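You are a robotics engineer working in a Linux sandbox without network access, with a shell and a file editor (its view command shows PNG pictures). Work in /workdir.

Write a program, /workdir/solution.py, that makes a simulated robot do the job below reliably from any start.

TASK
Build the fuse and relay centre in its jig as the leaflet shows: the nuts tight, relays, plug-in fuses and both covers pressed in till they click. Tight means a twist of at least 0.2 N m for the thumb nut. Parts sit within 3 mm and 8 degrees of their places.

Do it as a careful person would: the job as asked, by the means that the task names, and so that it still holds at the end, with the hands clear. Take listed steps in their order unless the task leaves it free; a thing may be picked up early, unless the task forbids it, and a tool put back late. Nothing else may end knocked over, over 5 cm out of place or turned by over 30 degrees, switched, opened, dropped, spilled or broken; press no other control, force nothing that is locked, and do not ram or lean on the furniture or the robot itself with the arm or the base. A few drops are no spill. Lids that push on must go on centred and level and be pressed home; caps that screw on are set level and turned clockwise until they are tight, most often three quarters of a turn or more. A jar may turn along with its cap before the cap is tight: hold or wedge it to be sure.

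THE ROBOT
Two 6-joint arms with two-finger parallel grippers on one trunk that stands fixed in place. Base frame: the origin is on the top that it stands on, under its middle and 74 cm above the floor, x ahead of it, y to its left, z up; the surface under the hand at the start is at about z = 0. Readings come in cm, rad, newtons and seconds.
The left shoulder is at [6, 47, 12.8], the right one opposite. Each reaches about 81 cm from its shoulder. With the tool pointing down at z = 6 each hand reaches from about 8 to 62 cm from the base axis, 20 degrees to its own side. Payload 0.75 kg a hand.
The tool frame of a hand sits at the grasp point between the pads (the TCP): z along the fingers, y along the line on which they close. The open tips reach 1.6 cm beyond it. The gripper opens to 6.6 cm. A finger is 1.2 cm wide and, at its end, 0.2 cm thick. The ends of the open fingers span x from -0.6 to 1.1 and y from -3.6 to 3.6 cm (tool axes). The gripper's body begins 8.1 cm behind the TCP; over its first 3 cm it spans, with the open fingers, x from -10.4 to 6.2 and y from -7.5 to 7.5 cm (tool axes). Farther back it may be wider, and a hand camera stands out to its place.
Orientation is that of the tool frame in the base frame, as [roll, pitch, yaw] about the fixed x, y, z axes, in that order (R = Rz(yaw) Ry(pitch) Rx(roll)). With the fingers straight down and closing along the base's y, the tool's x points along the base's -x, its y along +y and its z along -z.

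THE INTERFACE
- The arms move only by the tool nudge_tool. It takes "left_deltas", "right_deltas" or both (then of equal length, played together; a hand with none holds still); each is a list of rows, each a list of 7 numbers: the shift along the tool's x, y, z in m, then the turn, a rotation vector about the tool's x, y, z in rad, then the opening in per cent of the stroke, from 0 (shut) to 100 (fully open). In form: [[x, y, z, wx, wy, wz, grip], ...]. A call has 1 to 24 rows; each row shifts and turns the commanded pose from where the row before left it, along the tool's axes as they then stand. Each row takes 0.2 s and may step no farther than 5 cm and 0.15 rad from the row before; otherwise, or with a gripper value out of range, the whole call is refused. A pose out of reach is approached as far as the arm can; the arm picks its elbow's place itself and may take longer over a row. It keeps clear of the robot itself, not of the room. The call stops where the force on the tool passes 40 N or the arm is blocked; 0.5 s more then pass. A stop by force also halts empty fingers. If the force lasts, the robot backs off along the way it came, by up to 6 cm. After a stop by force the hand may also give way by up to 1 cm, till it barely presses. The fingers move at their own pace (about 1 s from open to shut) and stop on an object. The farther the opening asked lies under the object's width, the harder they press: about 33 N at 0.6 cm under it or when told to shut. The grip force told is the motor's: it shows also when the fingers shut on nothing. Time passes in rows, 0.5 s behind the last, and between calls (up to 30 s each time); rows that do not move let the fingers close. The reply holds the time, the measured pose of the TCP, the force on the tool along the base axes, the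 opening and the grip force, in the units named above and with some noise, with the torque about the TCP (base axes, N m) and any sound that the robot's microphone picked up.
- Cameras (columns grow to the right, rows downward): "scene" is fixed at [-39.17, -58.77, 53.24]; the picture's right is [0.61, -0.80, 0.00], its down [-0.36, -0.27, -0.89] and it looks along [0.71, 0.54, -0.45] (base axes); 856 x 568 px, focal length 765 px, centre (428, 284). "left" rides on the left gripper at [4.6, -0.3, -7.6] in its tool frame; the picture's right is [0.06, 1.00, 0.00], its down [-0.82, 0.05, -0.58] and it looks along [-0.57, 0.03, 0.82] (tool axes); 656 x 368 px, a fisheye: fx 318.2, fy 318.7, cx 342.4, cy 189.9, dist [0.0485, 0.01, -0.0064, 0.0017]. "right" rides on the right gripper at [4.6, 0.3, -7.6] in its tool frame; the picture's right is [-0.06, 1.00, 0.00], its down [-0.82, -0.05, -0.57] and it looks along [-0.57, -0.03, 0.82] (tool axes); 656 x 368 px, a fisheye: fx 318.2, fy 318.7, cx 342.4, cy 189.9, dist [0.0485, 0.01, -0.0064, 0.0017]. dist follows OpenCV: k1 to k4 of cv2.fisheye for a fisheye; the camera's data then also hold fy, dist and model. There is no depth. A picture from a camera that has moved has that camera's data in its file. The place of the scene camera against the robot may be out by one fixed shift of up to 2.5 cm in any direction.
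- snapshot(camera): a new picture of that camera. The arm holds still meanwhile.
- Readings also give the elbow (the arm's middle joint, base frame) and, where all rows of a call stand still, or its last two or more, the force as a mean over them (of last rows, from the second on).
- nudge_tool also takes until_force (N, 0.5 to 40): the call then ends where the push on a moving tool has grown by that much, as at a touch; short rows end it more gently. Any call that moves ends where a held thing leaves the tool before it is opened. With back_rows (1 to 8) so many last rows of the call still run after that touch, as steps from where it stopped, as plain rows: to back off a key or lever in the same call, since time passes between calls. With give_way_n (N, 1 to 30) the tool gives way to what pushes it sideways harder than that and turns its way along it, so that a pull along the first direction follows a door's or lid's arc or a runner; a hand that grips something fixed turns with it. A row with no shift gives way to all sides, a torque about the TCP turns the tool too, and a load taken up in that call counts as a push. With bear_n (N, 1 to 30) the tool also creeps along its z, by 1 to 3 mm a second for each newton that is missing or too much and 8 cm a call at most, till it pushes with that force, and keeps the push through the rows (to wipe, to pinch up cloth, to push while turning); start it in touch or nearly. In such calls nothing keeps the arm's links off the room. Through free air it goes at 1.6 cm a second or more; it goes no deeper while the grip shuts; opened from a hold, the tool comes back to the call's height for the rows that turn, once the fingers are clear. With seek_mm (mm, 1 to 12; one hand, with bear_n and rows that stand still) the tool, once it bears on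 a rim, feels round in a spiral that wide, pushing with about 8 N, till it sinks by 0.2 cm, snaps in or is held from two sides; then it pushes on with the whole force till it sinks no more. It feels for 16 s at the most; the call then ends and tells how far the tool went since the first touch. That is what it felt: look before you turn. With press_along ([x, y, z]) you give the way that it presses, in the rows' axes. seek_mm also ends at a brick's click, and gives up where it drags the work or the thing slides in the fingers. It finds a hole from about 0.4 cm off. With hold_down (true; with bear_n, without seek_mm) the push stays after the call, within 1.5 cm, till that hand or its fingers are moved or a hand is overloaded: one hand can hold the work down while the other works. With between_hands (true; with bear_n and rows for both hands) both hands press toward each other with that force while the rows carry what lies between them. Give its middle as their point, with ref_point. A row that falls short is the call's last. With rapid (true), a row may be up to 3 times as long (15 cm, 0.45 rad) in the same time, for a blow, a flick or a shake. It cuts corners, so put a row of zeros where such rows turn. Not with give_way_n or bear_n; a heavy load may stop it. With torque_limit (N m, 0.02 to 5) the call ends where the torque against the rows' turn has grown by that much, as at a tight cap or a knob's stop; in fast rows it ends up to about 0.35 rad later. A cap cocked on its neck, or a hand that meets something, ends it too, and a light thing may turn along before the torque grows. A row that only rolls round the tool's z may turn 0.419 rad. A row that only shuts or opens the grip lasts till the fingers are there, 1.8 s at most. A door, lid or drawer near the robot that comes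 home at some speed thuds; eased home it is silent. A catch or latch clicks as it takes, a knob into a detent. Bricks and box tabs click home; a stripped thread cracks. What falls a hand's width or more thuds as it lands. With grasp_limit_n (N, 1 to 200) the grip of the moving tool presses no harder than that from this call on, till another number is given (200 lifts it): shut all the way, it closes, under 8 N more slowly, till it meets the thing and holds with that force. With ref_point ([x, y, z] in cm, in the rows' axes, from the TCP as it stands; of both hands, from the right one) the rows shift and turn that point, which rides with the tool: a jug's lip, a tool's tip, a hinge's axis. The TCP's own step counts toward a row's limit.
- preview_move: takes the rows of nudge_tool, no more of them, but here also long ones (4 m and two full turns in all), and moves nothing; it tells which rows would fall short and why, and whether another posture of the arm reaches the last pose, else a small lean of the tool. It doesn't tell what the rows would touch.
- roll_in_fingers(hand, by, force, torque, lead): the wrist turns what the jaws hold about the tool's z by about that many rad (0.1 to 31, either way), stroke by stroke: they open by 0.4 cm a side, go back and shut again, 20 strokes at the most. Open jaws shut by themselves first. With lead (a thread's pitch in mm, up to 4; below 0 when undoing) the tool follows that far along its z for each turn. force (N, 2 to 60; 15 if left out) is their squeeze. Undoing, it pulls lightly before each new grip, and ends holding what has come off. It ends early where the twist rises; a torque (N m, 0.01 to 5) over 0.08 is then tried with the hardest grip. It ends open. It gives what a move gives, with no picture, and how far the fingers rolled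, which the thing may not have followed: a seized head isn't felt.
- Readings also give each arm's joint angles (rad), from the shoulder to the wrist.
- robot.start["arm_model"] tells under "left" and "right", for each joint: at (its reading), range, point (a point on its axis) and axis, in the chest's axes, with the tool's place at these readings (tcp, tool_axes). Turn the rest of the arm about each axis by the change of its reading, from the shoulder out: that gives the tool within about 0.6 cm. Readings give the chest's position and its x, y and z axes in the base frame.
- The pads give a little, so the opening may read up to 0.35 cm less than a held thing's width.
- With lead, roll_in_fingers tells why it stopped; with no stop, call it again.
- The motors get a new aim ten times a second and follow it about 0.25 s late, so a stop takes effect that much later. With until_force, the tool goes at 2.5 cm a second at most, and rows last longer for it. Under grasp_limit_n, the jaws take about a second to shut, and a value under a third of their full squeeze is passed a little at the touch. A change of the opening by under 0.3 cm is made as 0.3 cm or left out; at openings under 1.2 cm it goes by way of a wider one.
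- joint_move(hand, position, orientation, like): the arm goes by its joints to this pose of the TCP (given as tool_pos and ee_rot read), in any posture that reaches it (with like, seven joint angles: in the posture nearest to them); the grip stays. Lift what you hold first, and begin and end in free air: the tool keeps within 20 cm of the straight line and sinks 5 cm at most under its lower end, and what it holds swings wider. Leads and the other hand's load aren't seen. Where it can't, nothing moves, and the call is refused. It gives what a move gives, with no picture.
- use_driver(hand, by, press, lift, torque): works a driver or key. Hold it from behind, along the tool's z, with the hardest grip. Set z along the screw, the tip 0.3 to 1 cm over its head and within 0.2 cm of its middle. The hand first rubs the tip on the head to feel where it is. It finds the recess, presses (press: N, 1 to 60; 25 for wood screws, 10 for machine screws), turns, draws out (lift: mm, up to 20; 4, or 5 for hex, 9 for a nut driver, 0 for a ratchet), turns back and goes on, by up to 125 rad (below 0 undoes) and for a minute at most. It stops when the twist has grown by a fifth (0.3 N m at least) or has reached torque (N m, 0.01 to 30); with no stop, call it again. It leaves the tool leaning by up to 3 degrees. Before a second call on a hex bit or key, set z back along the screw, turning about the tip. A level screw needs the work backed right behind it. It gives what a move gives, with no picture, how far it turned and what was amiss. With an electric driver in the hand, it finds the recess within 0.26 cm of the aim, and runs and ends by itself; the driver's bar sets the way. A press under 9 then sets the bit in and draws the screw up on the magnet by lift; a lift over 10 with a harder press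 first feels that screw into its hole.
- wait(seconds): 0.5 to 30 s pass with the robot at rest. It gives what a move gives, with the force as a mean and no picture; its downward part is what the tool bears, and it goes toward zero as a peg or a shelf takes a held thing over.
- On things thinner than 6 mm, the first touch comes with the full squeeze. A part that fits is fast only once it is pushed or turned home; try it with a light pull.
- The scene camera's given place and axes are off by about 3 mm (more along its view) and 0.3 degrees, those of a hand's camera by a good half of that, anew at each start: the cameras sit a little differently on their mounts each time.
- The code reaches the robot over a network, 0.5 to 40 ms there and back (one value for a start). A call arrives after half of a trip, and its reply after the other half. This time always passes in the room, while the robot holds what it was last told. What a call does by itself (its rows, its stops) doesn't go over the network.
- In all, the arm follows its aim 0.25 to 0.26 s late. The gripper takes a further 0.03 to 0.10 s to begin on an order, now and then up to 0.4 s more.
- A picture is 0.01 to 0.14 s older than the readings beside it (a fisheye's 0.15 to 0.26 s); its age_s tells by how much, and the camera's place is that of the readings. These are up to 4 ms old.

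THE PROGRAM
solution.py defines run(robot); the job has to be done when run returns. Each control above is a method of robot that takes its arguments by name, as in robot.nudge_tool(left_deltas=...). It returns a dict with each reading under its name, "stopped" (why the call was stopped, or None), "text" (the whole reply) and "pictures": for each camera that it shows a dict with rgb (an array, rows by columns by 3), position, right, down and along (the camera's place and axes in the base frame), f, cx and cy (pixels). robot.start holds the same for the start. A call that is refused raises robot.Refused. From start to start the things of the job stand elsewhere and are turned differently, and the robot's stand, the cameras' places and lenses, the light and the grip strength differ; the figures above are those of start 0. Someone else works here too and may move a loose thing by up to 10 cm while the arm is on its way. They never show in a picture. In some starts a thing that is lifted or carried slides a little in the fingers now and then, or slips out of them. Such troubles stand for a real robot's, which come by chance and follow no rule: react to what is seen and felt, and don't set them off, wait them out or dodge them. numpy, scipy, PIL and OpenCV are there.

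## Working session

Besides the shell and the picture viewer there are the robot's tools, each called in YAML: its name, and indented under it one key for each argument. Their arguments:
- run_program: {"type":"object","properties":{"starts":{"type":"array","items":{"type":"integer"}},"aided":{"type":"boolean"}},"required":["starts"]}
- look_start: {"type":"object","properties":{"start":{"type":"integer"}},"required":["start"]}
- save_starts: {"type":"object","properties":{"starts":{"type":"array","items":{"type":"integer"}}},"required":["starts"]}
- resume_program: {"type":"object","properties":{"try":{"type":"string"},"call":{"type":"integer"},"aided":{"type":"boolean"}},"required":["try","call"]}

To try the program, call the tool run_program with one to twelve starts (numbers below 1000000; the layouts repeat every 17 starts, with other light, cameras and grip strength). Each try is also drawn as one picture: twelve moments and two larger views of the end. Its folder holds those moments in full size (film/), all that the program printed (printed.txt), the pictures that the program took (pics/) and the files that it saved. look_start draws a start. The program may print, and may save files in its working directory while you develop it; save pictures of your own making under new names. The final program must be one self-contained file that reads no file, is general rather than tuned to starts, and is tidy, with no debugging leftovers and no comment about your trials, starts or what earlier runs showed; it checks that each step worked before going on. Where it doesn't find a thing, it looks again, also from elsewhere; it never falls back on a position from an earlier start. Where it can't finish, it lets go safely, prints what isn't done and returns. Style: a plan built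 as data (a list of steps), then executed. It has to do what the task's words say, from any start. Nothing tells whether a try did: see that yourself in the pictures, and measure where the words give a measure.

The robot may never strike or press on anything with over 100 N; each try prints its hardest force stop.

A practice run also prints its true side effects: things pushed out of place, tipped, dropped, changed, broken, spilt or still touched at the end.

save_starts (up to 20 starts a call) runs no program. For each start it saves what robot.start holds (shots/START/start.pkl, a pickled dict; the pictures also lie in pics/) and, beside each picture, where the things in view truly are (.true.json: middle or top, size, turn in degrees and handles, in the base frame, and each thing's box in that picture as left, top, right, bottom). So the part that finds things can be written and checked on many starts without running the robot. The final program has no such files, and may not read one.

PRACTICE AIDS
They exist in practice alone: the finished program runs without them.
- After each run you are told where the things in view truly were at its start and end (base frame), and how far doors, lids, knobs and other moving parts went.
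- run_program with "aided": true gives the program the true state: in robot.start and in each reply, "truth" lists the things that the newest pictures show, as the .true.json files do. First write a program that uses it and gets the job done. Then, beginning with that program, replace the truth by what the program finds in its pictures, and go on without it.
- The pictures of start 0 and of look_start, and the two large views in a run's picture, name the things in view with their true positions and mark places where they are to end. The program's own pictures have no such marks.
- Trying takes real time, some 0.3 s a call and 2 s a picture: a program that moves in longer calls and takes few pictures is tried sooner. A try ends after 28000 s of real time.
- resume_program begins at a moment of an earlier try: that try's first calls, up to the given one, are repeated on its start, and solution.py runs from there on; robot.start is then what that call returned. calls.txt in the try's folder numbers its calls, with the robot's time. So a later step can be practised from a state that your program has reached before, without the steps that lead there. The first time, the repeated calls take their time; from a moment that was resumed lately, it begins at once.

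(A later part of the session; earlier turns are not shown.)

```bash
cd /workdir; cat src/10_geom.py src/20_view.py src/30_shapes.py
```

```text
import contextlib
import copy
import functools
import itertools
import math
from collections import Counter, namedtuple

import cv2
import numpy as np
from scipy import ndimage, optimize
from scipy.spatial.transform import Rotation

# Lengths are in cm, angles in rad, poses are 4 x 4 matrices.
DEG = math.pi / 180
UP = np.array([0.0, 0.0, 1.0])


# ---------------------------------------------------------------- geometry

def shift(x=0.0, y=0.0, z=0.0):
    pose = np.eye(4)
    pose[:3, 3] = x, y, z
    return pose


def _about(i, j, angle):
    pose = np.eye(4)
    pose[i, i] = pose[j, j] = math.cos(angle)
    pose[j, i] = math.sin(angle)
    pose[i, j] = -pose[j, i]
    return pose


def rot_x(angle):
    return _about(1, 2, angle)


def rot_y(angle):
    return _about(2, 0, angle)


def rot_z(angle):
    return _about(0, 1, angle)


def make_pose(rotation, position):
    pose = np.eye(4)
    pose[:3, :3] = rotation[:3, :3]
    pose[:3, 3] = position
    return pose


def inv(pose):
    return make_pose(pose[:3, :3].T, -pose[:3, :3].T @ pose[:3, 3])


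def apply(pose, points):
    return np.asarray(points, float) @ pose[:3, :3].T + pose[:3, 3]


def from_twist(twist):
    """The pose that a shift (first three numbers) and a rotation vector (last three) give."""
    return make_pose(cv2.Rodrigues(np.asarray(twist[3:], float))[0], twist[:3])


def to_twist(pose):
    return np.concatenate([pose[:3, 3], Rotation.from_matrix(pose[:3, :3]).as_rotvec()])


def raised(pose, height):
    return shift(z=height) @ pose


def unit(vector):
    vector = np.asarray(vector, float)
    return vector / (np.linalg.norm(vector, axis=-1, keepdims=True) + 1e-12)


def flat(vector):
    return np.asarray(vector) * (1.0, 1.0, 0.0)


def norm(vector):
    return float(np.linalg.norm(vector))


def wrap(angle):
    return (angle + math.pi) % (2 * math.pi) - math.pi


def heading(vector):
    return math.atan2(vector[1], vector[0])


def angle_between(a, b):
    return math.acos(float(np.clip(unit(a) @ unit(b), -1, 1)))


def tool_down(position, yaw=0.0, tilt=0.0):
    """Fingers down, the camera looking toward yaw; a positive tilt swings the fingers that way too."""
    return shift(*position) @ rot_z(yaw) @ rot_y(math.pi - tilt)


class Kinematics:
    """A six-joint arm with a spherical wrist, sized from the robot's own arm model."""

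    def __init__(self, model, chest):
        points = np.array(model["point"]) + chest
        self.shoulder = points[1]
        upper = points[3] - points[1]
        self.upper = norm(upper)
        self.bend = math.atan2(norm(upper[:2]), upper[2]) - model["at"][1]
        self.bend = min(self.bend, -math.atan2(norm(upper[:2]), upper[2]) - model["at"][1], key=lambda b: abs(b - 0.2))
        self.fore = norm(points[5] - points[3])
        self.hand = norm(np.array(model["tcp"]) + chest - points[5])
        self.mirror = 1.0 if model["axis"][0][2] > 0 else -1.0
        self.limits = np.delete(np.array(model["range"]), 2, axis=0)

    def from_reading(self, angles):
        return np.delete(np.array(angles, float), 2) * [self.mirror, 1, 1, self.mirror, 1, self.mirror]

    def to_reading(self, q):
        return np.insert(q * [self.mirror, 1, 1, self.mirror, 1, self.mirror], 2, 0.0).tolist()

    def frames(self, q):
        """The frames of the six joints, and last that of the tool."""
        waist = shift(*self.shoulder) @ rot_z(q[0])
        shoulder = waist @ rot_y(q[1])
        elbow = shoulder @ shift(self.upper * math.sin(self.bend), 0, self.upper * math.cos(self.bend)) @ rot_y(q[2])
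        forearm = elbow @ shift(z=self.fore) @ rot_z(q[3])
        wrist = forearm @ rot_y(q[4])
        flange = wrist @ rot_z(q[5])
        return waist, shoulder, elbow, forearm, wrist, flange, flange @ shift(z=self.hand)

    def forward(self, q):
        return self.frames(q)[-1]

    def jacobian(self, q):
        """The tool's shift and turn in the base frame for a turn of each joint."""
        frames = self.frames(q)
        axes = np.array([frame[:3, k] for frame, k in zip(frames, (2, 1, 1, 2, 1, 2))])
        arms = np.array([frames[-1][:3, 3] - frame[:3, 3] for frame in frames[:6]])
        return np.vstack([np.cross(axes, arms).T, axes.T])

    def inverse(self, pose, near=None):
        """The elbow-up joint angles for a pose, or None; the wrist bends down unless near tells otherwise."""
        wrist = pose[:3, 3] - self.hand * pose[:3, 2] - self.shoulder
        reach = norm(wrist)
        cosine = (reach ** 2 - self.upper ** 2 - self.fore ** 2) / (2 * self.upper * self.fore)
        if abs(cosine) > 1:
            return None
        fold = math.acos(cosine)
        waist = heading(wrist)
        lean = math.atan2(math.hypot(*wrist[:2]), wrist[2])
        lean -= math.atan2(self.fore * math.sin(fold), self.upper + self.fore * cosine)
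        rest = (rot_z(waist) @ rot_y(lean + fold))[:3, :3].T @ pose[:3, :3]
        q = np.array([waist, lean - self.bend, fold + self.bend, math.atan2(rest[1, 2], rest[0, 2]),
                      math.acos(np.clip(rest[2, 2], -1, 1)), math.atan2(rest[2, 1], -rest[2, 0])])
        if near is not None:
            if abs(wrap(q[3] - near[3])) > math.pi / 2 and q[4] < 0.5:
                q[3:] = q[3] + math.pi, -q[4], q[5] + math.pi
            q = near + wrap(q - near)
        return q

    def margin(self, q):
        return float(np.min(np.minimum(q - self.limits[:, 0], self.limits[:, 1] - q)))
# ---------------------------------------------------------------- pictures

def without_cast(rgb):
    """A picture without its colour cast, judged by its large, nearly grey parts."""
    pixels = rgb[::4, ::4].reshape(-1, 3).astype(np.float32) + 1
    level = pixels.mean(1)
    greyish = (np.ptp(pixels, axis=1) < 0.35 * level) & (level > 45) & (pixels.max(1) < 245)
    cast = np.median(pixels[greyish] / level[greyish, None], axis=0) if greyish.sum() > 200 else np.ones(3)
    return np.uint8(np.minimum(rgb / np.float32(cast) + 0.5, 255))


class View:
    """One picture with its lens; pose is the camera's place, with x right, y down and z along."""

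    def __init__(self, data):
        self.image = without_cast(np.asarray(data["rgb"]))
        self.grey = np.uint8(self.image.mean(2) + 0.5)
        self.height, self.width = self.grey.shape
        self.focal = np.array([data["f"], data.get("fy", data["f"])], float)
        self.centre = np.array([data["cx"], data["cy"]], float) - 0.5
        self.dist = np.array(data["dist"], float) if data.get("model") == "fisheye" else None
        u, _, vt = np.linalg.svd(np.array([data["right"], data["down"], data["along"]], float).T)
        self.read_pose = make_pose(u @ vt, data["position"])
        self.pose = self.read_pose.copy()
        rows, columns = np.ogrid[:self.height, :self.width]
        self.free = self.in_lens = np.uint8(np.hypot(columns - self.centre[0], rows - self.centre[1]) < 1.12 * self.focal[0])

    def _warp(self, theta):
        t2, k = theta * theta, self.dist
        return theta * (1 + t2 * (k[0] + t2 * (k[1] + t2 * (k[2] + t2 * k[3]))))

    def lens(self, points):
        """Pixels of points given in the camera's frame."""
        flat, depth = points[..., :2], points[..., 2]
        if self.dist is None:
            return flat / np.maximum(depth, 1e-3)[..., None] * self.focal + self.centre
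        radius = np.sqrt(flat[..., 0] ** 2 + flat[..., 1] ** 2) + 1e-9
        return flat * (self._warp(np.arctan2(radius, depth)) / radius)[..., None] * self.focal + self.centre

    def project(self, points):
        return self.lens(apply(inv(self.pose), points))

    def rays(self, pixels):
        flat = (np.asarray(pixels, float) - self.centre) / self.focal
        if self.dist is None:
            return unit(np.concatenate([flat, np.ones_like(flat[..., :1])], -1)) @ self.pose[:3, :3].T
        radius = np.linalg.norm(flat, axis=-1, keepdims=True) + 1e-9
        grid = np.linspace(0, 1.5, 300)
        theta = np.interp(radius, self._warp(grid), grid)
        return np.concatenate([flat / radius * np.sin(theta), np.cos(theta)], -1) @ self.pose[:3, :3].T

    def on_level(self, pixels, height):
        rays = self.rays(pixels)
        return self.pose[:3, 3] + rays * ((height - self.pose[2, 3]) / np.minimum(rays[..., 2:], -1e-3))

    def steepness(self, points):
        """The sine of the angle at which the camera looks down on points."""
        return unit(self.pose[:3, 3] - points)[..., 2]

    def inside(self, pixels, margin=2):
        return ((pixels[..., 0] > margin) & (pixels[..., 0] < self.width - 1 - margin)
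                & (pixels[..., 1] > margin) & (pixels[..., 1] < self.height - 1 - margin))

    def shows(self, pixels):
        columns = np.clip(pixels[..., 0], 0, self.width - 1).astype(int)
        rows = np.clip(pixels[..., 1], 0, self.height - 1).astype(int)
        return self.inside(pixels) & (self.free[rows, columns] > 0)

    def cover(self, solids):
        """A mask of the pixels that these solids fill."""
        mask = np.zeros((self.height, self.width), np.uint8)
        for solid in solids:
            n = solid.sides
            faces = [list(range(n)), list(range(n, 2 * n))] + [[i, (i + 1) % n, n + (i + 1) % n, n + i] for i in range(n)]
            shares = np.linspace(0, 1, 6 if n <= 6 else 2)[:-1, None]
            for face in faces:
                corners = solid.corners[face]
                ring = (corners[:, None] + (np.roll(corners, -1, 0) - corners)[:, None] * shares).reshape(-1, 3)
                cv2.fillPoly(mask, [np.int32(np.clip(self.project(ring), -3000, 3000) * 8)], 1, shift=3)
        return mask

    def unmasked(self):
        other = copy.copy(self)
        other.free = self.in_lens
        return other


def sample(image, pixels):
    """The image's values at these pixels, for an array of pixels of any shape."""
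    flat = pixels.reshape(-1, 2).astype(np.float32)
    count = len(flat)
    flat = np.concatenate([flat, np.zeros((256 - count % 256, 2), np.float32)]).reshape(-1, 256, 2)
    values = cv2.remap(image, flat, None, cv2.INTER_LINEAR, borderMode=cv2.BORDER_REPLICATE)
    return np.float32(values).reshape((-1,) + image.shape[2:])[:count].reshape(pixels.shape[:-1] + image.shape[2:])


def level_grid(x_range, y_range, height, step):
    xs, ys = np.meshgrid(np.arange(*x_range, step), np.arange(*y_range, step), indexing="ij")
    return np.stack([xs, ys, np.full_like(xs, height)], -1)
# ---------------------------------------------------------------- shapes

# How each paint shows at an outline: the mix of red, green and blue that is higher inside than outside.
PROBES = {
    "red": (1.0, -0.5, -0.5), "orange": (1.0, -0.1, -0.9), "copper": (1.3, -0.3, -1.0),
    "yellow": (0.5, 0.5, -1.0), "green": (-0.8, 1.2, -0.4), "blue": (-1.0, -0.1, 1.1),
    "purple": (0.4, -1.3, 0.9), "dark": (-0.5, -0.5, -0.5), "bright": (0.5, 0.5, 0.5),
    "tint": (-4.0, 1.7, 2.3), "plain": (0.0, 0.0, 0.0),
}


class Solid:
    """A convex prism over an outline that runs counterclockwise; its top may have another, parallel outline."""

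    def __init__(self, outline, bottom, top, paint="plain", weight=1.0, top_outline=None):
        self.sides = len(outline)
        self.corners = np.vstack([np.c_[outline, np.full(self.sides, bottom)],
                                  np.c_[outline if top_outline is None else top_outline, np.full(self.sides, top)]])
        self.paint, self.weight = paint, weight

    def moved(self, pose):
        other = copy.copy(self)
        other.corners = apply(pose, self.corners)
        return other

    def planes(self):
        """Outward normals and distances of the side faces, then of the bottom and the top."""
        low, high = self.corners[:self.sides], self.corners[self.sides:]
        normals = unit(np.cross(np.roll(low, -1, 0) - low, high - low))
        axis = unit(np.cross(low[1] - low[0], low[2] - low[1]))
        normals = np.vstack([normals, -axis, axis])
        return normals, np.sum(normals * np.vstack([low, low[0], high[0]]), 1)

    def edges(self):
        """Each edge's ends, the normals of its two faces, and whether it only shows as an outline."""
        normals, n = self.planes()[0], self.sides
        for i in range(n):
            j = (i + 1) % n
            yield self.corners[i], self.corners[j], normals[i], normals[n], False
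            yield self.corners[n + i], self.corners[n + j], normals[i], normals[n + 1], False
            yield self.corners[j], self.corners[n + j], normals[i], normals[j], normals[i] @ normals[j] > 0.8


def span(extent):
    """A range; a single number is a size about zero."""
    return (-extent / 2, extent / 2) if np.isscalar(extent) else sorted(extent)


def rectangle(x, y):
    (x0, x1), (y0, y1) = span(x), span(y)
    return np.array([(x0, y0), (x1, y0), (x1, y1), (x0, y1)], float)


def block(x, y, z, paint="plain", weight=1.0):
    return Solid(rectangle(x, y), *span(z), paint, weight)


def circle(x, y, radius, count=20):
    turns = np.arange(count) * 2 * math.pi / count
    return np.c_[x + radius * np.cos(turns), y + radius * np.sin(turns)]


def disc(x, y, radius, z, paint="plain", weight=1.0, top_radius=None):
    return Solid(circle(x, y, radius), *z, paint, weight, circle(x, y, top_radius or radius))


def surface_points(solids, step):
    """Points along the edges of solids, about step apart."""
    corners = np.vstack([solid.corners for solid in solids if solid.sides <= 6] + [np.zeros((0, 3))])
    points = np.vstack([np.linspace(a, b, int(norm(b - a) / step) + 2) for solid in solids for a, b, *_ in solid.edges()])
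    points = points[np.unique(np.round(points / (0.6 * step)), axis=0, return_index=True)[1]]
    return np.unique(np.round(np.vstack([corners, points]), 3), axis=0)


class Bodies:
    """Several solids, for asking what they hide and how far points are from them."""

    def __init__(self, solids=()):
        planes = [solid.planes() for solid in solids]
        self.normals = np.vstack([p[0] for p in planes] + [np.zeros((0, 3))])
        self.offsets = np.concatenate([p[1] for p in planes] + [np.zeros(0)])
        self.firsts = np.cumsum([0] + [len(p[1]) for p in planes])[:-1]

    def moved(self, pose, grow=0.0):
        other = copy.copy(self)
        other.normals = self.normals @ pose[:3, :3].T
        other.offsets = self.offsets + other.normals @ pose[:3, 3] + grow
        return other

    def distance(self, points):
        if not len(self.firsts):
            return np.full(len(points), 99.0)
        return np.maximum.reduceat(points @ self.normals.T - self.offsets, self.firsts, axis=1).min(1)

    def hide(self, points, eye):
        if not len(self.firsts) or not len(points):
            return np.zeros(len(points), bool)
        start = points @ self.normals.T - self.offsets + 0.015
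        fall = start - (self.normals @ eye - self.offsets + 0.015)
        crossing = start / np.where(np.abs(fall) < 1e-9, 1e-9, fall)
        enter = np.maximum.reduceat(np.where(fall >= 0, crossing, 0.0), self.firsts, axis=1)
        leave = np.minimum.reduceat(np.where(fall < 0, crossing, 1.0), self.firsts, axis=1)
        return (np.maximum(enter, 0.0) < leave).any(1)


class Shape:
    """A rigid thing as the cameras see it: solids, marks drawn on their faces, and printed labels.

    A mark is (outline, height, paint, facing); the paint tells how its inside differs from the face.
    A label is (x, y, z, half height, half width).
    """

    def __init__(self, solids, marks=(), labels=(), step=0.3):
        self.solids = list(solids)
        self.opaque = self.solids[0].paint != "tint"
        self.bodies = Bodies(self.solids)
        self.labels = np.array(labels, float).reshape(-1, 5)
        self.holes = [outline.mean(0) for outline, _, paint, _ in marks if paint == "dark" and len(outline) == 4]
        self.corners = np.vstack([solid.corners for solid in self.solids])
        self.low, self.high = self.corners.min(0), self.corners.max(0)
        self.radius = float(np.linalg.norm(self.corners, axis=1).max())
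        rows = []
        for solid in self.solids:
            if solid.weight > 0:
                rows += [(*edge, solid.corners.mean(0), solid.paint, solid.weight) for edge in solid.edges()]
        for outline, height, paint, facing in marks:
            ring = np.c_[outline, np.full(len(outline), height)]
            for a, b in zip(ring, np.roll(ring, -1, 0)):
                rows.append((a, b, facing * UP, -facing * UP, None, ring.mean(0), paint, 1.0))
        counts = [max(1, round(norm(row[1] - row[0]) / step)) for row in rows]
        shares = np.concatenate([(np.arange(n) + 0.5) / n for n in counts] + [np.zeros(0)])[:, None]

        def column(values):
            return np.repeat(np.array(values), counts, axis=0)

        if rows:
            starts, ends = column([row[0] for row in rows]), column([row[1] for row in rows])
            self.points = starts + (ends - starts) * shares
            self.tangents = unit(ends - starts)
            self.faces = column([row[2:4] for row in rows])
            self.is_mark = column([row[4] is None for row in rows])
            self.is_smooth = column([bool(row[4]) for row in rows])
            self.middles = column([row[5] for row in rows])
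            self.probes = column([PROBES[row[6]] for row in rows])
            lengths = column([min(1.0, norm(row[1] - row[0]) / step) for row in rows])
            self.weights = column([row[7] for row in rows]) * lengths

    def against_dark(self):
        """The shape as it shows in front of something dark, where its own dark outlines may be lighter or darker."""
        other = copy.copy(self)
        other.probes = self.probes * np.any(self.probes != PROBES["dark"], axis=1, keepdims=True)
        return other

    def seen_from(self, eye):
        """The edge points that show from a place in the shape's own frame, and which of them are outlines."""
        facing = np.einsum("nij,nj->ni", self.faces, unit(eye - self.points))
        outline = facing[:, 0] * facing[:, 1] < 0
        shown = np.where(self.is_mark, facing[:, 0] > 0.15, outline | ((facing.min(1) > 0.12) & ~self.is_smooth))
        index = np.flatnonzero(shown)
        index = index[~self.bodies.hide(self.points[index], eye)]
        return index, outline[index]


class Thing:
    """A shape at a place."""

    def __init__(self, shape, pose):
        self.shape, self.pose = shape, pose

    @property
    def bodies(self):
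        return self.shape.bodies.moved(self.pose)

    def holds(self, point):
        return self.bodies.distance(point[None])[0] < 0.3

    def near(self, point, distance):
        local = apply(inv(self.pose), point)
        return norm(local - np.clip(local, self.shape.low, self.shape.high)) < distance


def clearance(things, points, margins=0.0, most=3.0):
    """How much farther than their margins the points are from the things."""
    margins = np.broadcast_to(margins, len(points))
    low, high = points.min(0), points.max(0)
    for thing in things:
        middle = thing.pose[:3, 3]
        if norm(middle - np.clip(middle, low, high)) < thing.shape.radius + most + margins.max():
            local = (points - middle) @ thing.pose[:3, :3]
            near = np.maximum(thing.shape.low - local, local - thing.shape.high).max(1) < most + margins
            if near.any():
                most = min(most, float(np.min(thing.shape.bodies.distance(local[near]) - margins[near])))
    return most


# ---------------------------------------------------------------- fitting shapes to pictures

def trace_edges(view, shape, pose, reach, hiders=()):
    """Looks across each visible edge for the picture's own edge.

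    Gives the points, the directions looked in, how many pixels off each edge was found, its weight
    by the model and how clear it is (0 to 1).
    """
    eye = view.pose[:3, 3]
    index, outline = shape.seen_from(apply(inv(pose), eye))
    points = apply(pose, shape.points[index])
    pixels = view.project(points)
    keep = view.shows(pixels)
    for bodies in hiders:
        keep[keep] = ~bodies.hide(points[keep], eye)
    index, outline, points, pixels = index[keep], outline[keep], points[keep], pixels[keep]
    along = view.project(points + 0.05 * shape.tangents[index] @ pose[:3, :3].T) - pixels
    foreshortening = np.linalg.norm(along, axis=1) / 0.05 * np.linalg.norm(points - eye, axis=1) / view.focal[0]
    along = unit(along)
    across = np.c_[-along[:, 1], along[:, 0]]
    inward = view.project(points + 0.02 * (apply(pose, shape.middles[index]) - points)) - pixels
    across *= np.where(np.sum(across * inward, 1) > 0, 1.0, -1.0)[:, None]
    steps = np.arange(-reach - 1.5, reach + 1.6, 0.5)
    grid = (pixels[:, None, None] + steps[None, :, None, None] * across[:, None, None]
            + np.array([-1.5, 0.0, 1.5])[None, None, :, None] * along[:, None, None])
    profile = sample(view.image, grid).mean(2)
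    slope = ndimage.gaussian_filter1d(profile, 1.5, axis=1, order=1, mode="nearest")[:, 2:-2] * 2
    level = ndimage.uniform_filter1d(profile.mean(2), 7, axis=1, mode="nearest")[:, 2:-2]
    steps = steps[2:-2]
    probes = shape.probes[index] * outline[:, None]
    response = np.where(probes.any(1)[:, None], np.einsum("nsc,nc->ns", slope, probes), np.linalg.norm(slope, axis=2))
    peaks = (response[:, 1:-1] >= response[:, :-2]) & (response[:, 1:-1] > response[:, 2:])
    strength = np.clip(response / (0.07 * level + 2.5), 0, None)[:, 1:-1]
    clarity = strength ** 2 / (1 + strength ** 2) * peaks
    best = np.argmax(clarity * np.exp(-0.5 * (steps[1:-1] / reach) ** 2), axis=1)
    rows = np.arange(len(best))
    before, top, after = (response[rows, best + k] for k in range(3))
    offsets = steps[best + 1] + 0.25 * np.clip((before - after) / np.minimum(before - 2 * top + after, -1e-6), -1, 1)
    weights = shape.weights[index] * np.where(outline, 1.0, 0.4) * np.minimum(foreshortening, 1.0)
    return points, across, offsets, weights, clarity[rows, best]


def trace_labels(view, shape, pose, hiders=()):
    """The same for white labels on a darker face, by their centres of brightness."""
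    points, across, offsets = [], [], []
    for x, y, z, half_x, half_y in shape.labels:
        middle = np.array([x, y, z])
        window = level_grid((-half_x - 0.18, half_x + 0.181), (-half_y - 0.18, half_y + 0.181), 0.0, 0.06).reshape(-1, 3)
        window -= window.mean(0)
        probe = apply(pose, middle + window[::7])
        if unit(view.pose[:3, 3] - probe[0]) @ pose[:3, 2] < 0.3:
            continue
        if not view.shows(view.project(probe)).all() or any(b.hide(probe, view.pose[:3, 3]).any() for b in hiders):
            continue
        found = middle.copy()
        for _ in range(3):
            values = sample(view.grey, view.project(apply(pose, found + window)))
            low, high = np.percentile(values, (15, 97))
            ink = np.clip(values - low - 0.25 * (high - low), 0, None) + 1e-6
            found = found + ink @ window / ink.sum()
        spread = np.sqrt(ink @ window[:, :2] ** 2 / ink.sum()) / (half_x, half_y)
        if high > 1.3 * low and norm(found - middle) < 0.4 and np.all((spread > 0.45) & (spread < 0.78)):
            points += [apply(pose, middle)] * 2
            across += [(1.0, 0.0), (0.0, 1.0)]
            offsets += list(view.project(apply(pose, found)) - view.project(points[-1]))
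    count = len(offsets)
    return np.reshape(points, (-1, 3)), np.reshape(across, (-1, 2)), np.array(offsets), np.full(count, 6.0), np.ones(count)


class Fit:
    """A fitted pose; score is the share of the visible edges found in place, seen is how much was visible."""

    def __init__(self, pose, score, seen, information):
        self.pose, self.score, self.seen, self.information = pose, score, seen, information


def fit_shape(views, shape, pose, frame, spread, reaches=(6, 4, 2.5, 2), hiders=(), start=None):
    """Moves a shape onto its edges in the pictures. It may leave pose by about spread along and about frame's axes."""
    stiffness = np.diag(1 / np.square(spread))
    back = inv(frame)
    current = pose if start is None else start
    score, seen, information = 0.0, 0.0, stiffness
    for reach in reaches:
        jacobians, found = [], []
        for view in views:
            traces = [trace_edges(view, shape, current, reach, hiders), trace_labels(view, shape, current, hiders)]
            points, across, *rest = (np.concatenate(part) for part in zip(*traces))
            pixels = view.project(points)
            slopes = np.stack([np.sum((view.project(points + 0.01 * axis) - pixels) * across, 1) / 0.01
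                               for axis in frame[:3, :3].T], 1)
            jacobians.append(np.hstack([slopes, np.cross(apply(back, points), slopes)]))
            found.append(rest)
        jacobian = np.vstack(jacobians)
        offsets, weights, clarity = (np.concatenate(part) for part in zip(*found))
        if len(offsets) < 6:
            return Fit(current, 0.0, 0.0, stiffness)
        gone = to_twist(back @ current @ inv(pose) @ frame)
        step = np.zeros(6)
        for width in np.linspace(reach, max(0.7, reach / 4), 5):
            trust = weights * clarity / (1 + ((offsets - jacobian @ step) / width) ** 2) ** 2 / max(1.0, reach / 2) ** 2
            information = jacobian.T @ (jacobian * trust[:, None])
            step = np.linalg.solve(information + stiffness, jacobian.T @ (trust * offsets) - stiffness @ gone)
        current = frame @ from_twist(step) @ back @ current
        seen = float(weights.sum())
        score = float(weights @ (clarity * np.exp(-0.5 * (offsets - jacobian @ step) ** 2)) / (seen + 1e-6))
    return Fit(current, score, seen, information)
```

```bash
cd /workdir; cat src/40_things.py src/45_kinds.py
```

```text
# ---------------------------------------------------------------- the hand

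def _tapered(low, high, paint="dark", weight=0.0):
    """A solid between two level rectangles, each given as (x range, y range, z)."""
    return Solid(rectangle(*low[:2]), low[2], high[2], paint, weight, rectangle(*high[:2]))


# A finger's cross-sections from its root to its tip: x range, y range outward from the pad, z.
FINGER = [((-2.0, 2.0), (0.62, 2.8), -7.5), ((-2.8, 2.8), (0.62, 2.8), -5.6), ((-2.8, 2.8), (0.62, 2.8), -4.9),
          ((-2.2, 2.2), (0.55, 2.4), -4.2), ((-1.49, 1.56), (0.36, 1.85), -2.3), ((-0.17, 0.82), (-0.01, 0.16), 1.44)]
HAND_BODY = [block((-3.5, 2.3), 15.0, (-10.5, -8.1)), block((2.3, 6.3), 2.4, (-10.5, -7.6)),
             block((-11.5, -3.5), 5.2, (-14.0, -9.8)), block(7.0, 7.0, (-22.0, -10.5))]


def finger_solids(opening, grow=0.0):
    solids = []
    for side in (1, -1):
        cuts = [((x0 - grow, x1 + grow), (side * (opening / 2 + y0 - grow), side * (opening / 2 + y1 + grow)), z)
                for (x0, x1), (y0, y1), z in FINGER]
        cuts[-1] = (*cuts[-1][:2], cuts[-1][2] + grow)
        solids += [_tapered(a, b, weight=float(b is cuts[-1])) for a, b in zip(cuts, cuts[1:])]
    return solids


FINGER_POINTS = surface_points(finger_solids(0.0)[:len(FINGER) - 1], 0.7)
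TIP_CORNERS = np.array([(x, 0.0, FINGER[-1][2]) for x in FINGER[-1][0]])
BODY_POINTS = surface_points(HAND_BODY, 1.8)


def hand_points(opening):
    finger = FINGER_POINTS + (0.0, opening / 2, 0.0)
    return np.vstack([finger, finger * (1, -1, 1), BODY_POINTS])


@functools.lru_cache(100)
def finger_bodies(opening):
    return Bodies(finger_solids(opening))


# The room that each of these points is given: little at the fingertips, more behind them.
HAND_MARGINS = 0.08 + 0.06 * (FINGER[-1][2] - hand_points(0.0)[:, 2])


# ---------------------------------------------------------------- the fuse box

# The box's frame: origin on the table, x toward the far row, y toward the studs.
DECK, LEDGE = 3.7, 2.75
ROW = 2.6
STUD_COLUMNS = (11.2, 6.1)
WASHER_TOP, STUD_TOP = 4.12, 5.72
POCKET_COLUMNS = (0.24, -3.97, -7.08, -9.68, -12.28)
POCKET_SIZES = ((3.03, 2.83), (2.43, 1.73), (3.14, 1.13), (3.14, 1.13), (3.14, 1.13))


def box_shape():
    solids = [block(10.38, (3.43, 13.74), (LEDGE, DECK)), block(10.38, (-13.74, 2.67), (LEDGE, DECK)),
              block(11.22, 28.44, (0.9, LEDGE), "dark", 0.5), block(15.4, 32.0, (0.0, 0.9), weight=0.0)]
    marks, labels = [], []
    for side in (1, -1):
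        for y in STUD_COLUMNS:
            solids += [disc(side * ROW, y, 0.92, (DECK, WASHER_TOP), "bright", 2.0),
                       disc(side * ROW, y, 0.4, (WASHER_TOP, STUD_TOP), "bright")]
        for y, size in zip(POCKET_COLUMNS, POCKET_SIZES):
            marks.append((rectangle(*size) + (side * ROW, y), DECK, "dark", 1))
            labels.append((side * 0.49, y, DECK, 0.31, 0.5))
        labels.append((side * ROW, 8.7, DECK, 0.35, 1.15))
        for end in (1, -1):
            solids += [block((side * 5.83, side * 6.64), (end * 11.5, end * 15.23), (0.9, 2.23), "blue"),
                       block((side * 3.0, side * 5.83), (end * 14.41, end * 15.23), (0.9, 2.23), "blue")]
    return Shape(solids, marks, labels, 0.4)


BOX = box_shape()


# ---------------------------------------------------------------- what else stands on the table

POLE = Shape([disc(0, 0, 6.0, (0.0, 5.2), weight=0.0), disc(0, 0, 4.8, (5.2, 13.0), weight=0.0), block((-12, 2.5), 5.0, (13.0, 70.0), weight=0.0)])
ARM_BASE = Shape([disc(0, 0, 11.5, (0.0, 1.5), weight=0.0), disc(0, 0, 9.6, (1.5, 17.0), weight=0.0)])


def pocket_tray_shape():
    sizes = [(3.09, 2.88)] * 2 + [(2.5, 1.79)] * 2 + [(3.18, 1.18)] * 6
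    marks = [(rectangle(*size) + (5.0 * (i // 3) - 7.5, 5.0 - 5.0 * (i % 3)), 2.36, "dark", 1) for i, size in enumerate(sizes)]
    return Shape([block(21.0, 16.0, (0.0, 2.36), "bright")], marks, step=0.5)


def peg_tray_shape():
    solids = [block(20.9, 18.9, (0.0, 0.75), "bright")]
    solids += [Solid(rectangle(1.55, 2.4) + (x, 5.42), 0.75, 1.5, "bright") for x in (5.65, 0.42)]
    solids += [Solid(rectangle(2.3, 1.1) + (x, y), 0.75, 1.5, "bright") for x in (6.05, 0.0) for y in (-0.83, -6.21)]
    solids += [disc(-7.0, y, 0.32, (0.75, 1.55), "dark") for y in (-6.93, -2.31, 2.31, 6.93)]
    return Shape(solids, step=0.4)


def leaflet_shape():
    board = Solid(rectangle((-9.4, -9.1), 42.15), 0.17, 26.2, "bright", top_outline=rectangle((5.1, 5.4), 42.15))
    return Shape([block(18.5, 42.15, (0.0, 0.17), "bright"), board], step=0.7)


POCKET_TRAY, PEG_TRAY, LEAFLET = pocket_tray_shape(), peg_tray_shape(), leaflet_shape()
# Until the leaflet has been found, the hands keep out of all the room in which it may stand.
FAR_SIDE = Shape([Solid(rectangle((46, 72), 58), 0, 30, weight=0.0, top_outline=rectangle((61, 72), 58))])
# ---------------------------------------------------------------- the loose parts

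TIP = np.array([0.32, 0.0, 1.5])
UPRIGHT, ON_FACE, ON_EDGE, UPSIDE_DOWN = np.eye(4), rot_y(math.pi / 2), rot_x(math.pi / 2), rot_x(math.pi)
# Tilts of the fingers, in degrees, by which a flat part that lies upside down is turned end over end.
FROM_BELOW = (-127, -123)
QUARTER_TURNS = [rest @ rot_z(yaw) for yaw in (0.0, math.pi / 2)
                 for rest in (UPRIGHT, UPSIDE_DOWN, ON_FACE, ON_FACE.T, ON_EDGE, ON_EDGE.T)]


class Grip:
    """A way to hold a part: the tool's pose in the part's frame. Only a final grip can fit the part."""

    def __init__(self, pose, width, cost, final):
        self.pose, self.width, self.cost, self.final = pose, width, cost, final


class Kind:
    """A kind of part. Its frame is in its middle, with z up once it is fitted.

    core is the middle of what the fingers take. rests are the ways it lies, the likeliest first.
    tumbles are the ways to hold it on the table from which it falls upright when it is let go.
    turns are the turns about z that leave it looking the same.
    """

    def __init__(self, name, paint, shape, core, rests, grips, tumbles=(), turns=2):
        self.name, self.paint, self.shape, self.rests, self.grips, self.tumbles = name, paint, shape, rests, grips, tumbles
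        self.core, self.on_box = np.array([0.0, 0.0, core]), shape.against_dark()
        self.turns = [rot_z(2 * math.pi * i / turns) for i in range(turns)]
        self.faint_score, self.clear_score = (0.2, 0.3) if not shape.opaque else (0.17, 0.42) if paint == "plain" else (0.3, 0.52)
        self.points = surface_points(shape.solids, max(0.3, shape.radius / 9))

    def lying(self, rest, x, y, yaw, level=0.0):
        return shift(x, y, level - apply(rest, self.shape.corners)[:, 2].min()) @ rot_z(yaw) @ rest


def grips_around(core, sides, final_tilts, depths=(0.55, 0.4, 0.25, 0.15, 0.05, -0.05, -0.15), tilts=range(-180, 180, 15)):
    """Grips from all round, for each (yaw, width, cost) of a pair of faces, with the tips so deep past the core."""
    return [Grip(tool_down((0, 0, core), yaw, tilt * DEG) @ shift(*(depth * UP - TIP)), width, cost + 1.5 * (depths[0] - depth),
                 tilt in final_tilts)
            for yaw, width, cost in sides for tilt in sorted({*tilts, *final_tilts}) for depth in depths]


def plug_kind(name, paint, size, body, pins, labels=()):
    top = size[2] / 2
    solids = [block(*size[:2], (top - body, top), paint)] + [Solid(pin, 0.05 - top, top - body, weight=1.3) for pin in pins]
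    sides = [(0.0, size[1], 0.0), (math.pi / 2, size[0], 0.8)]
    rests = [ON_FACE, ON_EDGE, UPRIGHT, UPSIDE_DOWN]
    core = top - body / 2
    return Kind(name, paint, Shape(solids, (), labels, 0.2), core, rests, grips_around(core + 0.15, sides, (0, -15, -30, -38, -45)))


def four_pins(x, y):
    return [circle(i * x, j * y, 0.14, 10) for i in (1, -1) for j in (1, -1)]


def fuse_kind(amps, paint):
    return plug_kind(f"{amps} A fuse", paint, (0.83, 2.9, 3.4), 2.17, [rectangle(0.08, 0.8) + (0, y) for y in (0.82, -0.82)])


def strip_kind(amps, paint):
    solids, marks = [block(2.64, 1.65, 1.22, paint)], []
    arc = [(2.55 + 0.9 * math.cos(a), 0.9 * math.sin(a)) for a in np.linspace(-2.25, 2.25, 15)]
    for end in (1, -1):
        solids += [disc(end * 2.55, 0, 0.9, (-0.32, -0.18), weight=0.0), block((end * 1.31, end * 2.55), 1.4, (-0.32, -0.18), weight=0.0)]
        for outline in (end * np.array([(1.25, -0.7)] + arc + [(1.25, 0.7)]), circle(end * 2.55, 0, 0.44)):
            marks += [(outline, -0.18, "plain", 1), (outline, -0.32, "plain", -1)]
    grips = grips_around(0.15, [(0.0, 1.62, 0.0)], (0, -15, -30)) + grips_around(0.25, [(math.pi / 2, 2.62, 1.0)], ())
    grips += grips_around(-0.2, [(0.0, 1.62, 1.0)], (), (0.3, 0.1), FROM_BELOW)
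    rests, tumbles = [UPRIGHT, ON_EDGE, UPSIDE_DOWN], [rot_x(20 * DEG), rot_y(75 * DEG)]
    return Kind(f"{amps} A strip fuse", paint, Shape(solids, marks, step=0.2), 0.0, rests, grips, tumbles)


def busbar_kind():
    solids, marks = [block(1.58, 1.78, (0.36, 0.57), "copper")], []
    for end in (1, -1):
        solids += [disc(0, end * 2.6, 1.0, (-0.7, -0.49), "copper"), block(1.58, (end * 0.89, end * 2.6), (-0.7, -0.49), "copper"),
                   block(1.58, (end * 0.68, end * 0.89), (-0.7, 0.36), "copper")]
        marks += [(circle(0, end * 2.6, 0.45), -0.49, "plain", 1), (circle(0, end * 2.6, 0.45), -0.7, "plain", -1)]
    grips = grips_around(0.3, [(0.0, 1.78, 0.0)], (0, -15, -30)) + grips_around(-0.2, [(math.pi / 2, 1.58, 1.0)], (), (0.5, 0.25), FROM_BELOW)
    rests, tumbles = [UPRIGHT, ON_FACE, UPSIDE_DOWN], [rot_y(25 * DEG), rot_x(75 * DEG)]
    return Kind("busbar", "copper", Shape(solids, marks, step=0.2), 0.0, rests, grips, tumbles)


def nut_kind():
    solids = [disc(0, 0, 1.3, (-0.1, 1.05), "red"), disc(0, 0, 0.76, (-1.02, -0.1), weight=0.7)]
    marks = [(circle(0, 0, 0.42), 1.05, "dark", 1), (circle(0, 0, 0.42), -1.02, "dark", -1)]
    grips = grips_around(0.48, [(0.0, 2.6, 0.0)], (), (0.45, 0.25)) + [Grip(tool_down((0, 0, 0.1 + TIP[2])), 2.6, 0.0, True)]
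    rests = [UPRIGHT, ON_FACE, rot_y(61 * DEG), UPSIDE_DOWN]
    return Kind("thumb nut", "red", Shape(solids, marks, step=0.2), 0.48, rests, grips, turns=24)


def cover_kind(name, paint, length, height):
    solids = [block(11.05, length, (-height / 2, height / 2), "tint"), block(1.5, 4.9, (height / 2, height / 2 + 1.75), paint, 1.5)]
    grips = [grip for grip in grips_around(height / 2 + 0.9, [(math.pi / 2, 1.6, 0.0)], (0, -15, 15), (0.5, 0.25)) if grip.final]
    return Kind(name, paint, Shape(solids), height / 2 + 0.9, [UPRIGHT], grips)


BUSBAR, NUT = busbar_kind(), nut_kind()
STRIP_150, STRIP_100 = strip_kind(150, "purple"), strip_kind(100, "bright")
POWER_RELAY = plug_kind("power relay", "dark", (2.58, 2.78, 3.6), 2.52, four_pins(0.5, 0.85), [(0.0, 0.0, 1.8, 0.24, 0.62)])
MICRO_RELAY = plug_kind("micro relay", "plain", (1.48, 2.2, 3.5), 2.43, four_pins(0.3, 0.68), [(0.0, 0.0, 1.75, 0.18, 0.5)])
FUSE_20, FUSE_30, FUSE_40, FUSE_60 = fuse_kind(20, "yellow"), fuse_kind(30, "green"), fuse_kind(40, "orange"), fuse_kind(60, "blue")
STUD_COVER, SOCKET_COVER = cover_kind("stud cover", "red", 11.05, 4.4), cover_kind("socket cover", "dark", 17.05, 3.45)
COVERS = (STUD_COVER, SOCKET_COVER)


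class Part(Thing):
    """One loose or fitted part, where it was last seen; it is known while a close look at it still holds."""

    def __init__(self, kind, pose, score=0.0):
        super().__init__(kind.shape, pose)
        self.kind, self.score = kind, score
        self.known = self.handled = self.fitted = False
        self.troubles, self.lost_at = 0, None

    @property
    def core(self):
        return apply(self.pose, self.kind.core)
```

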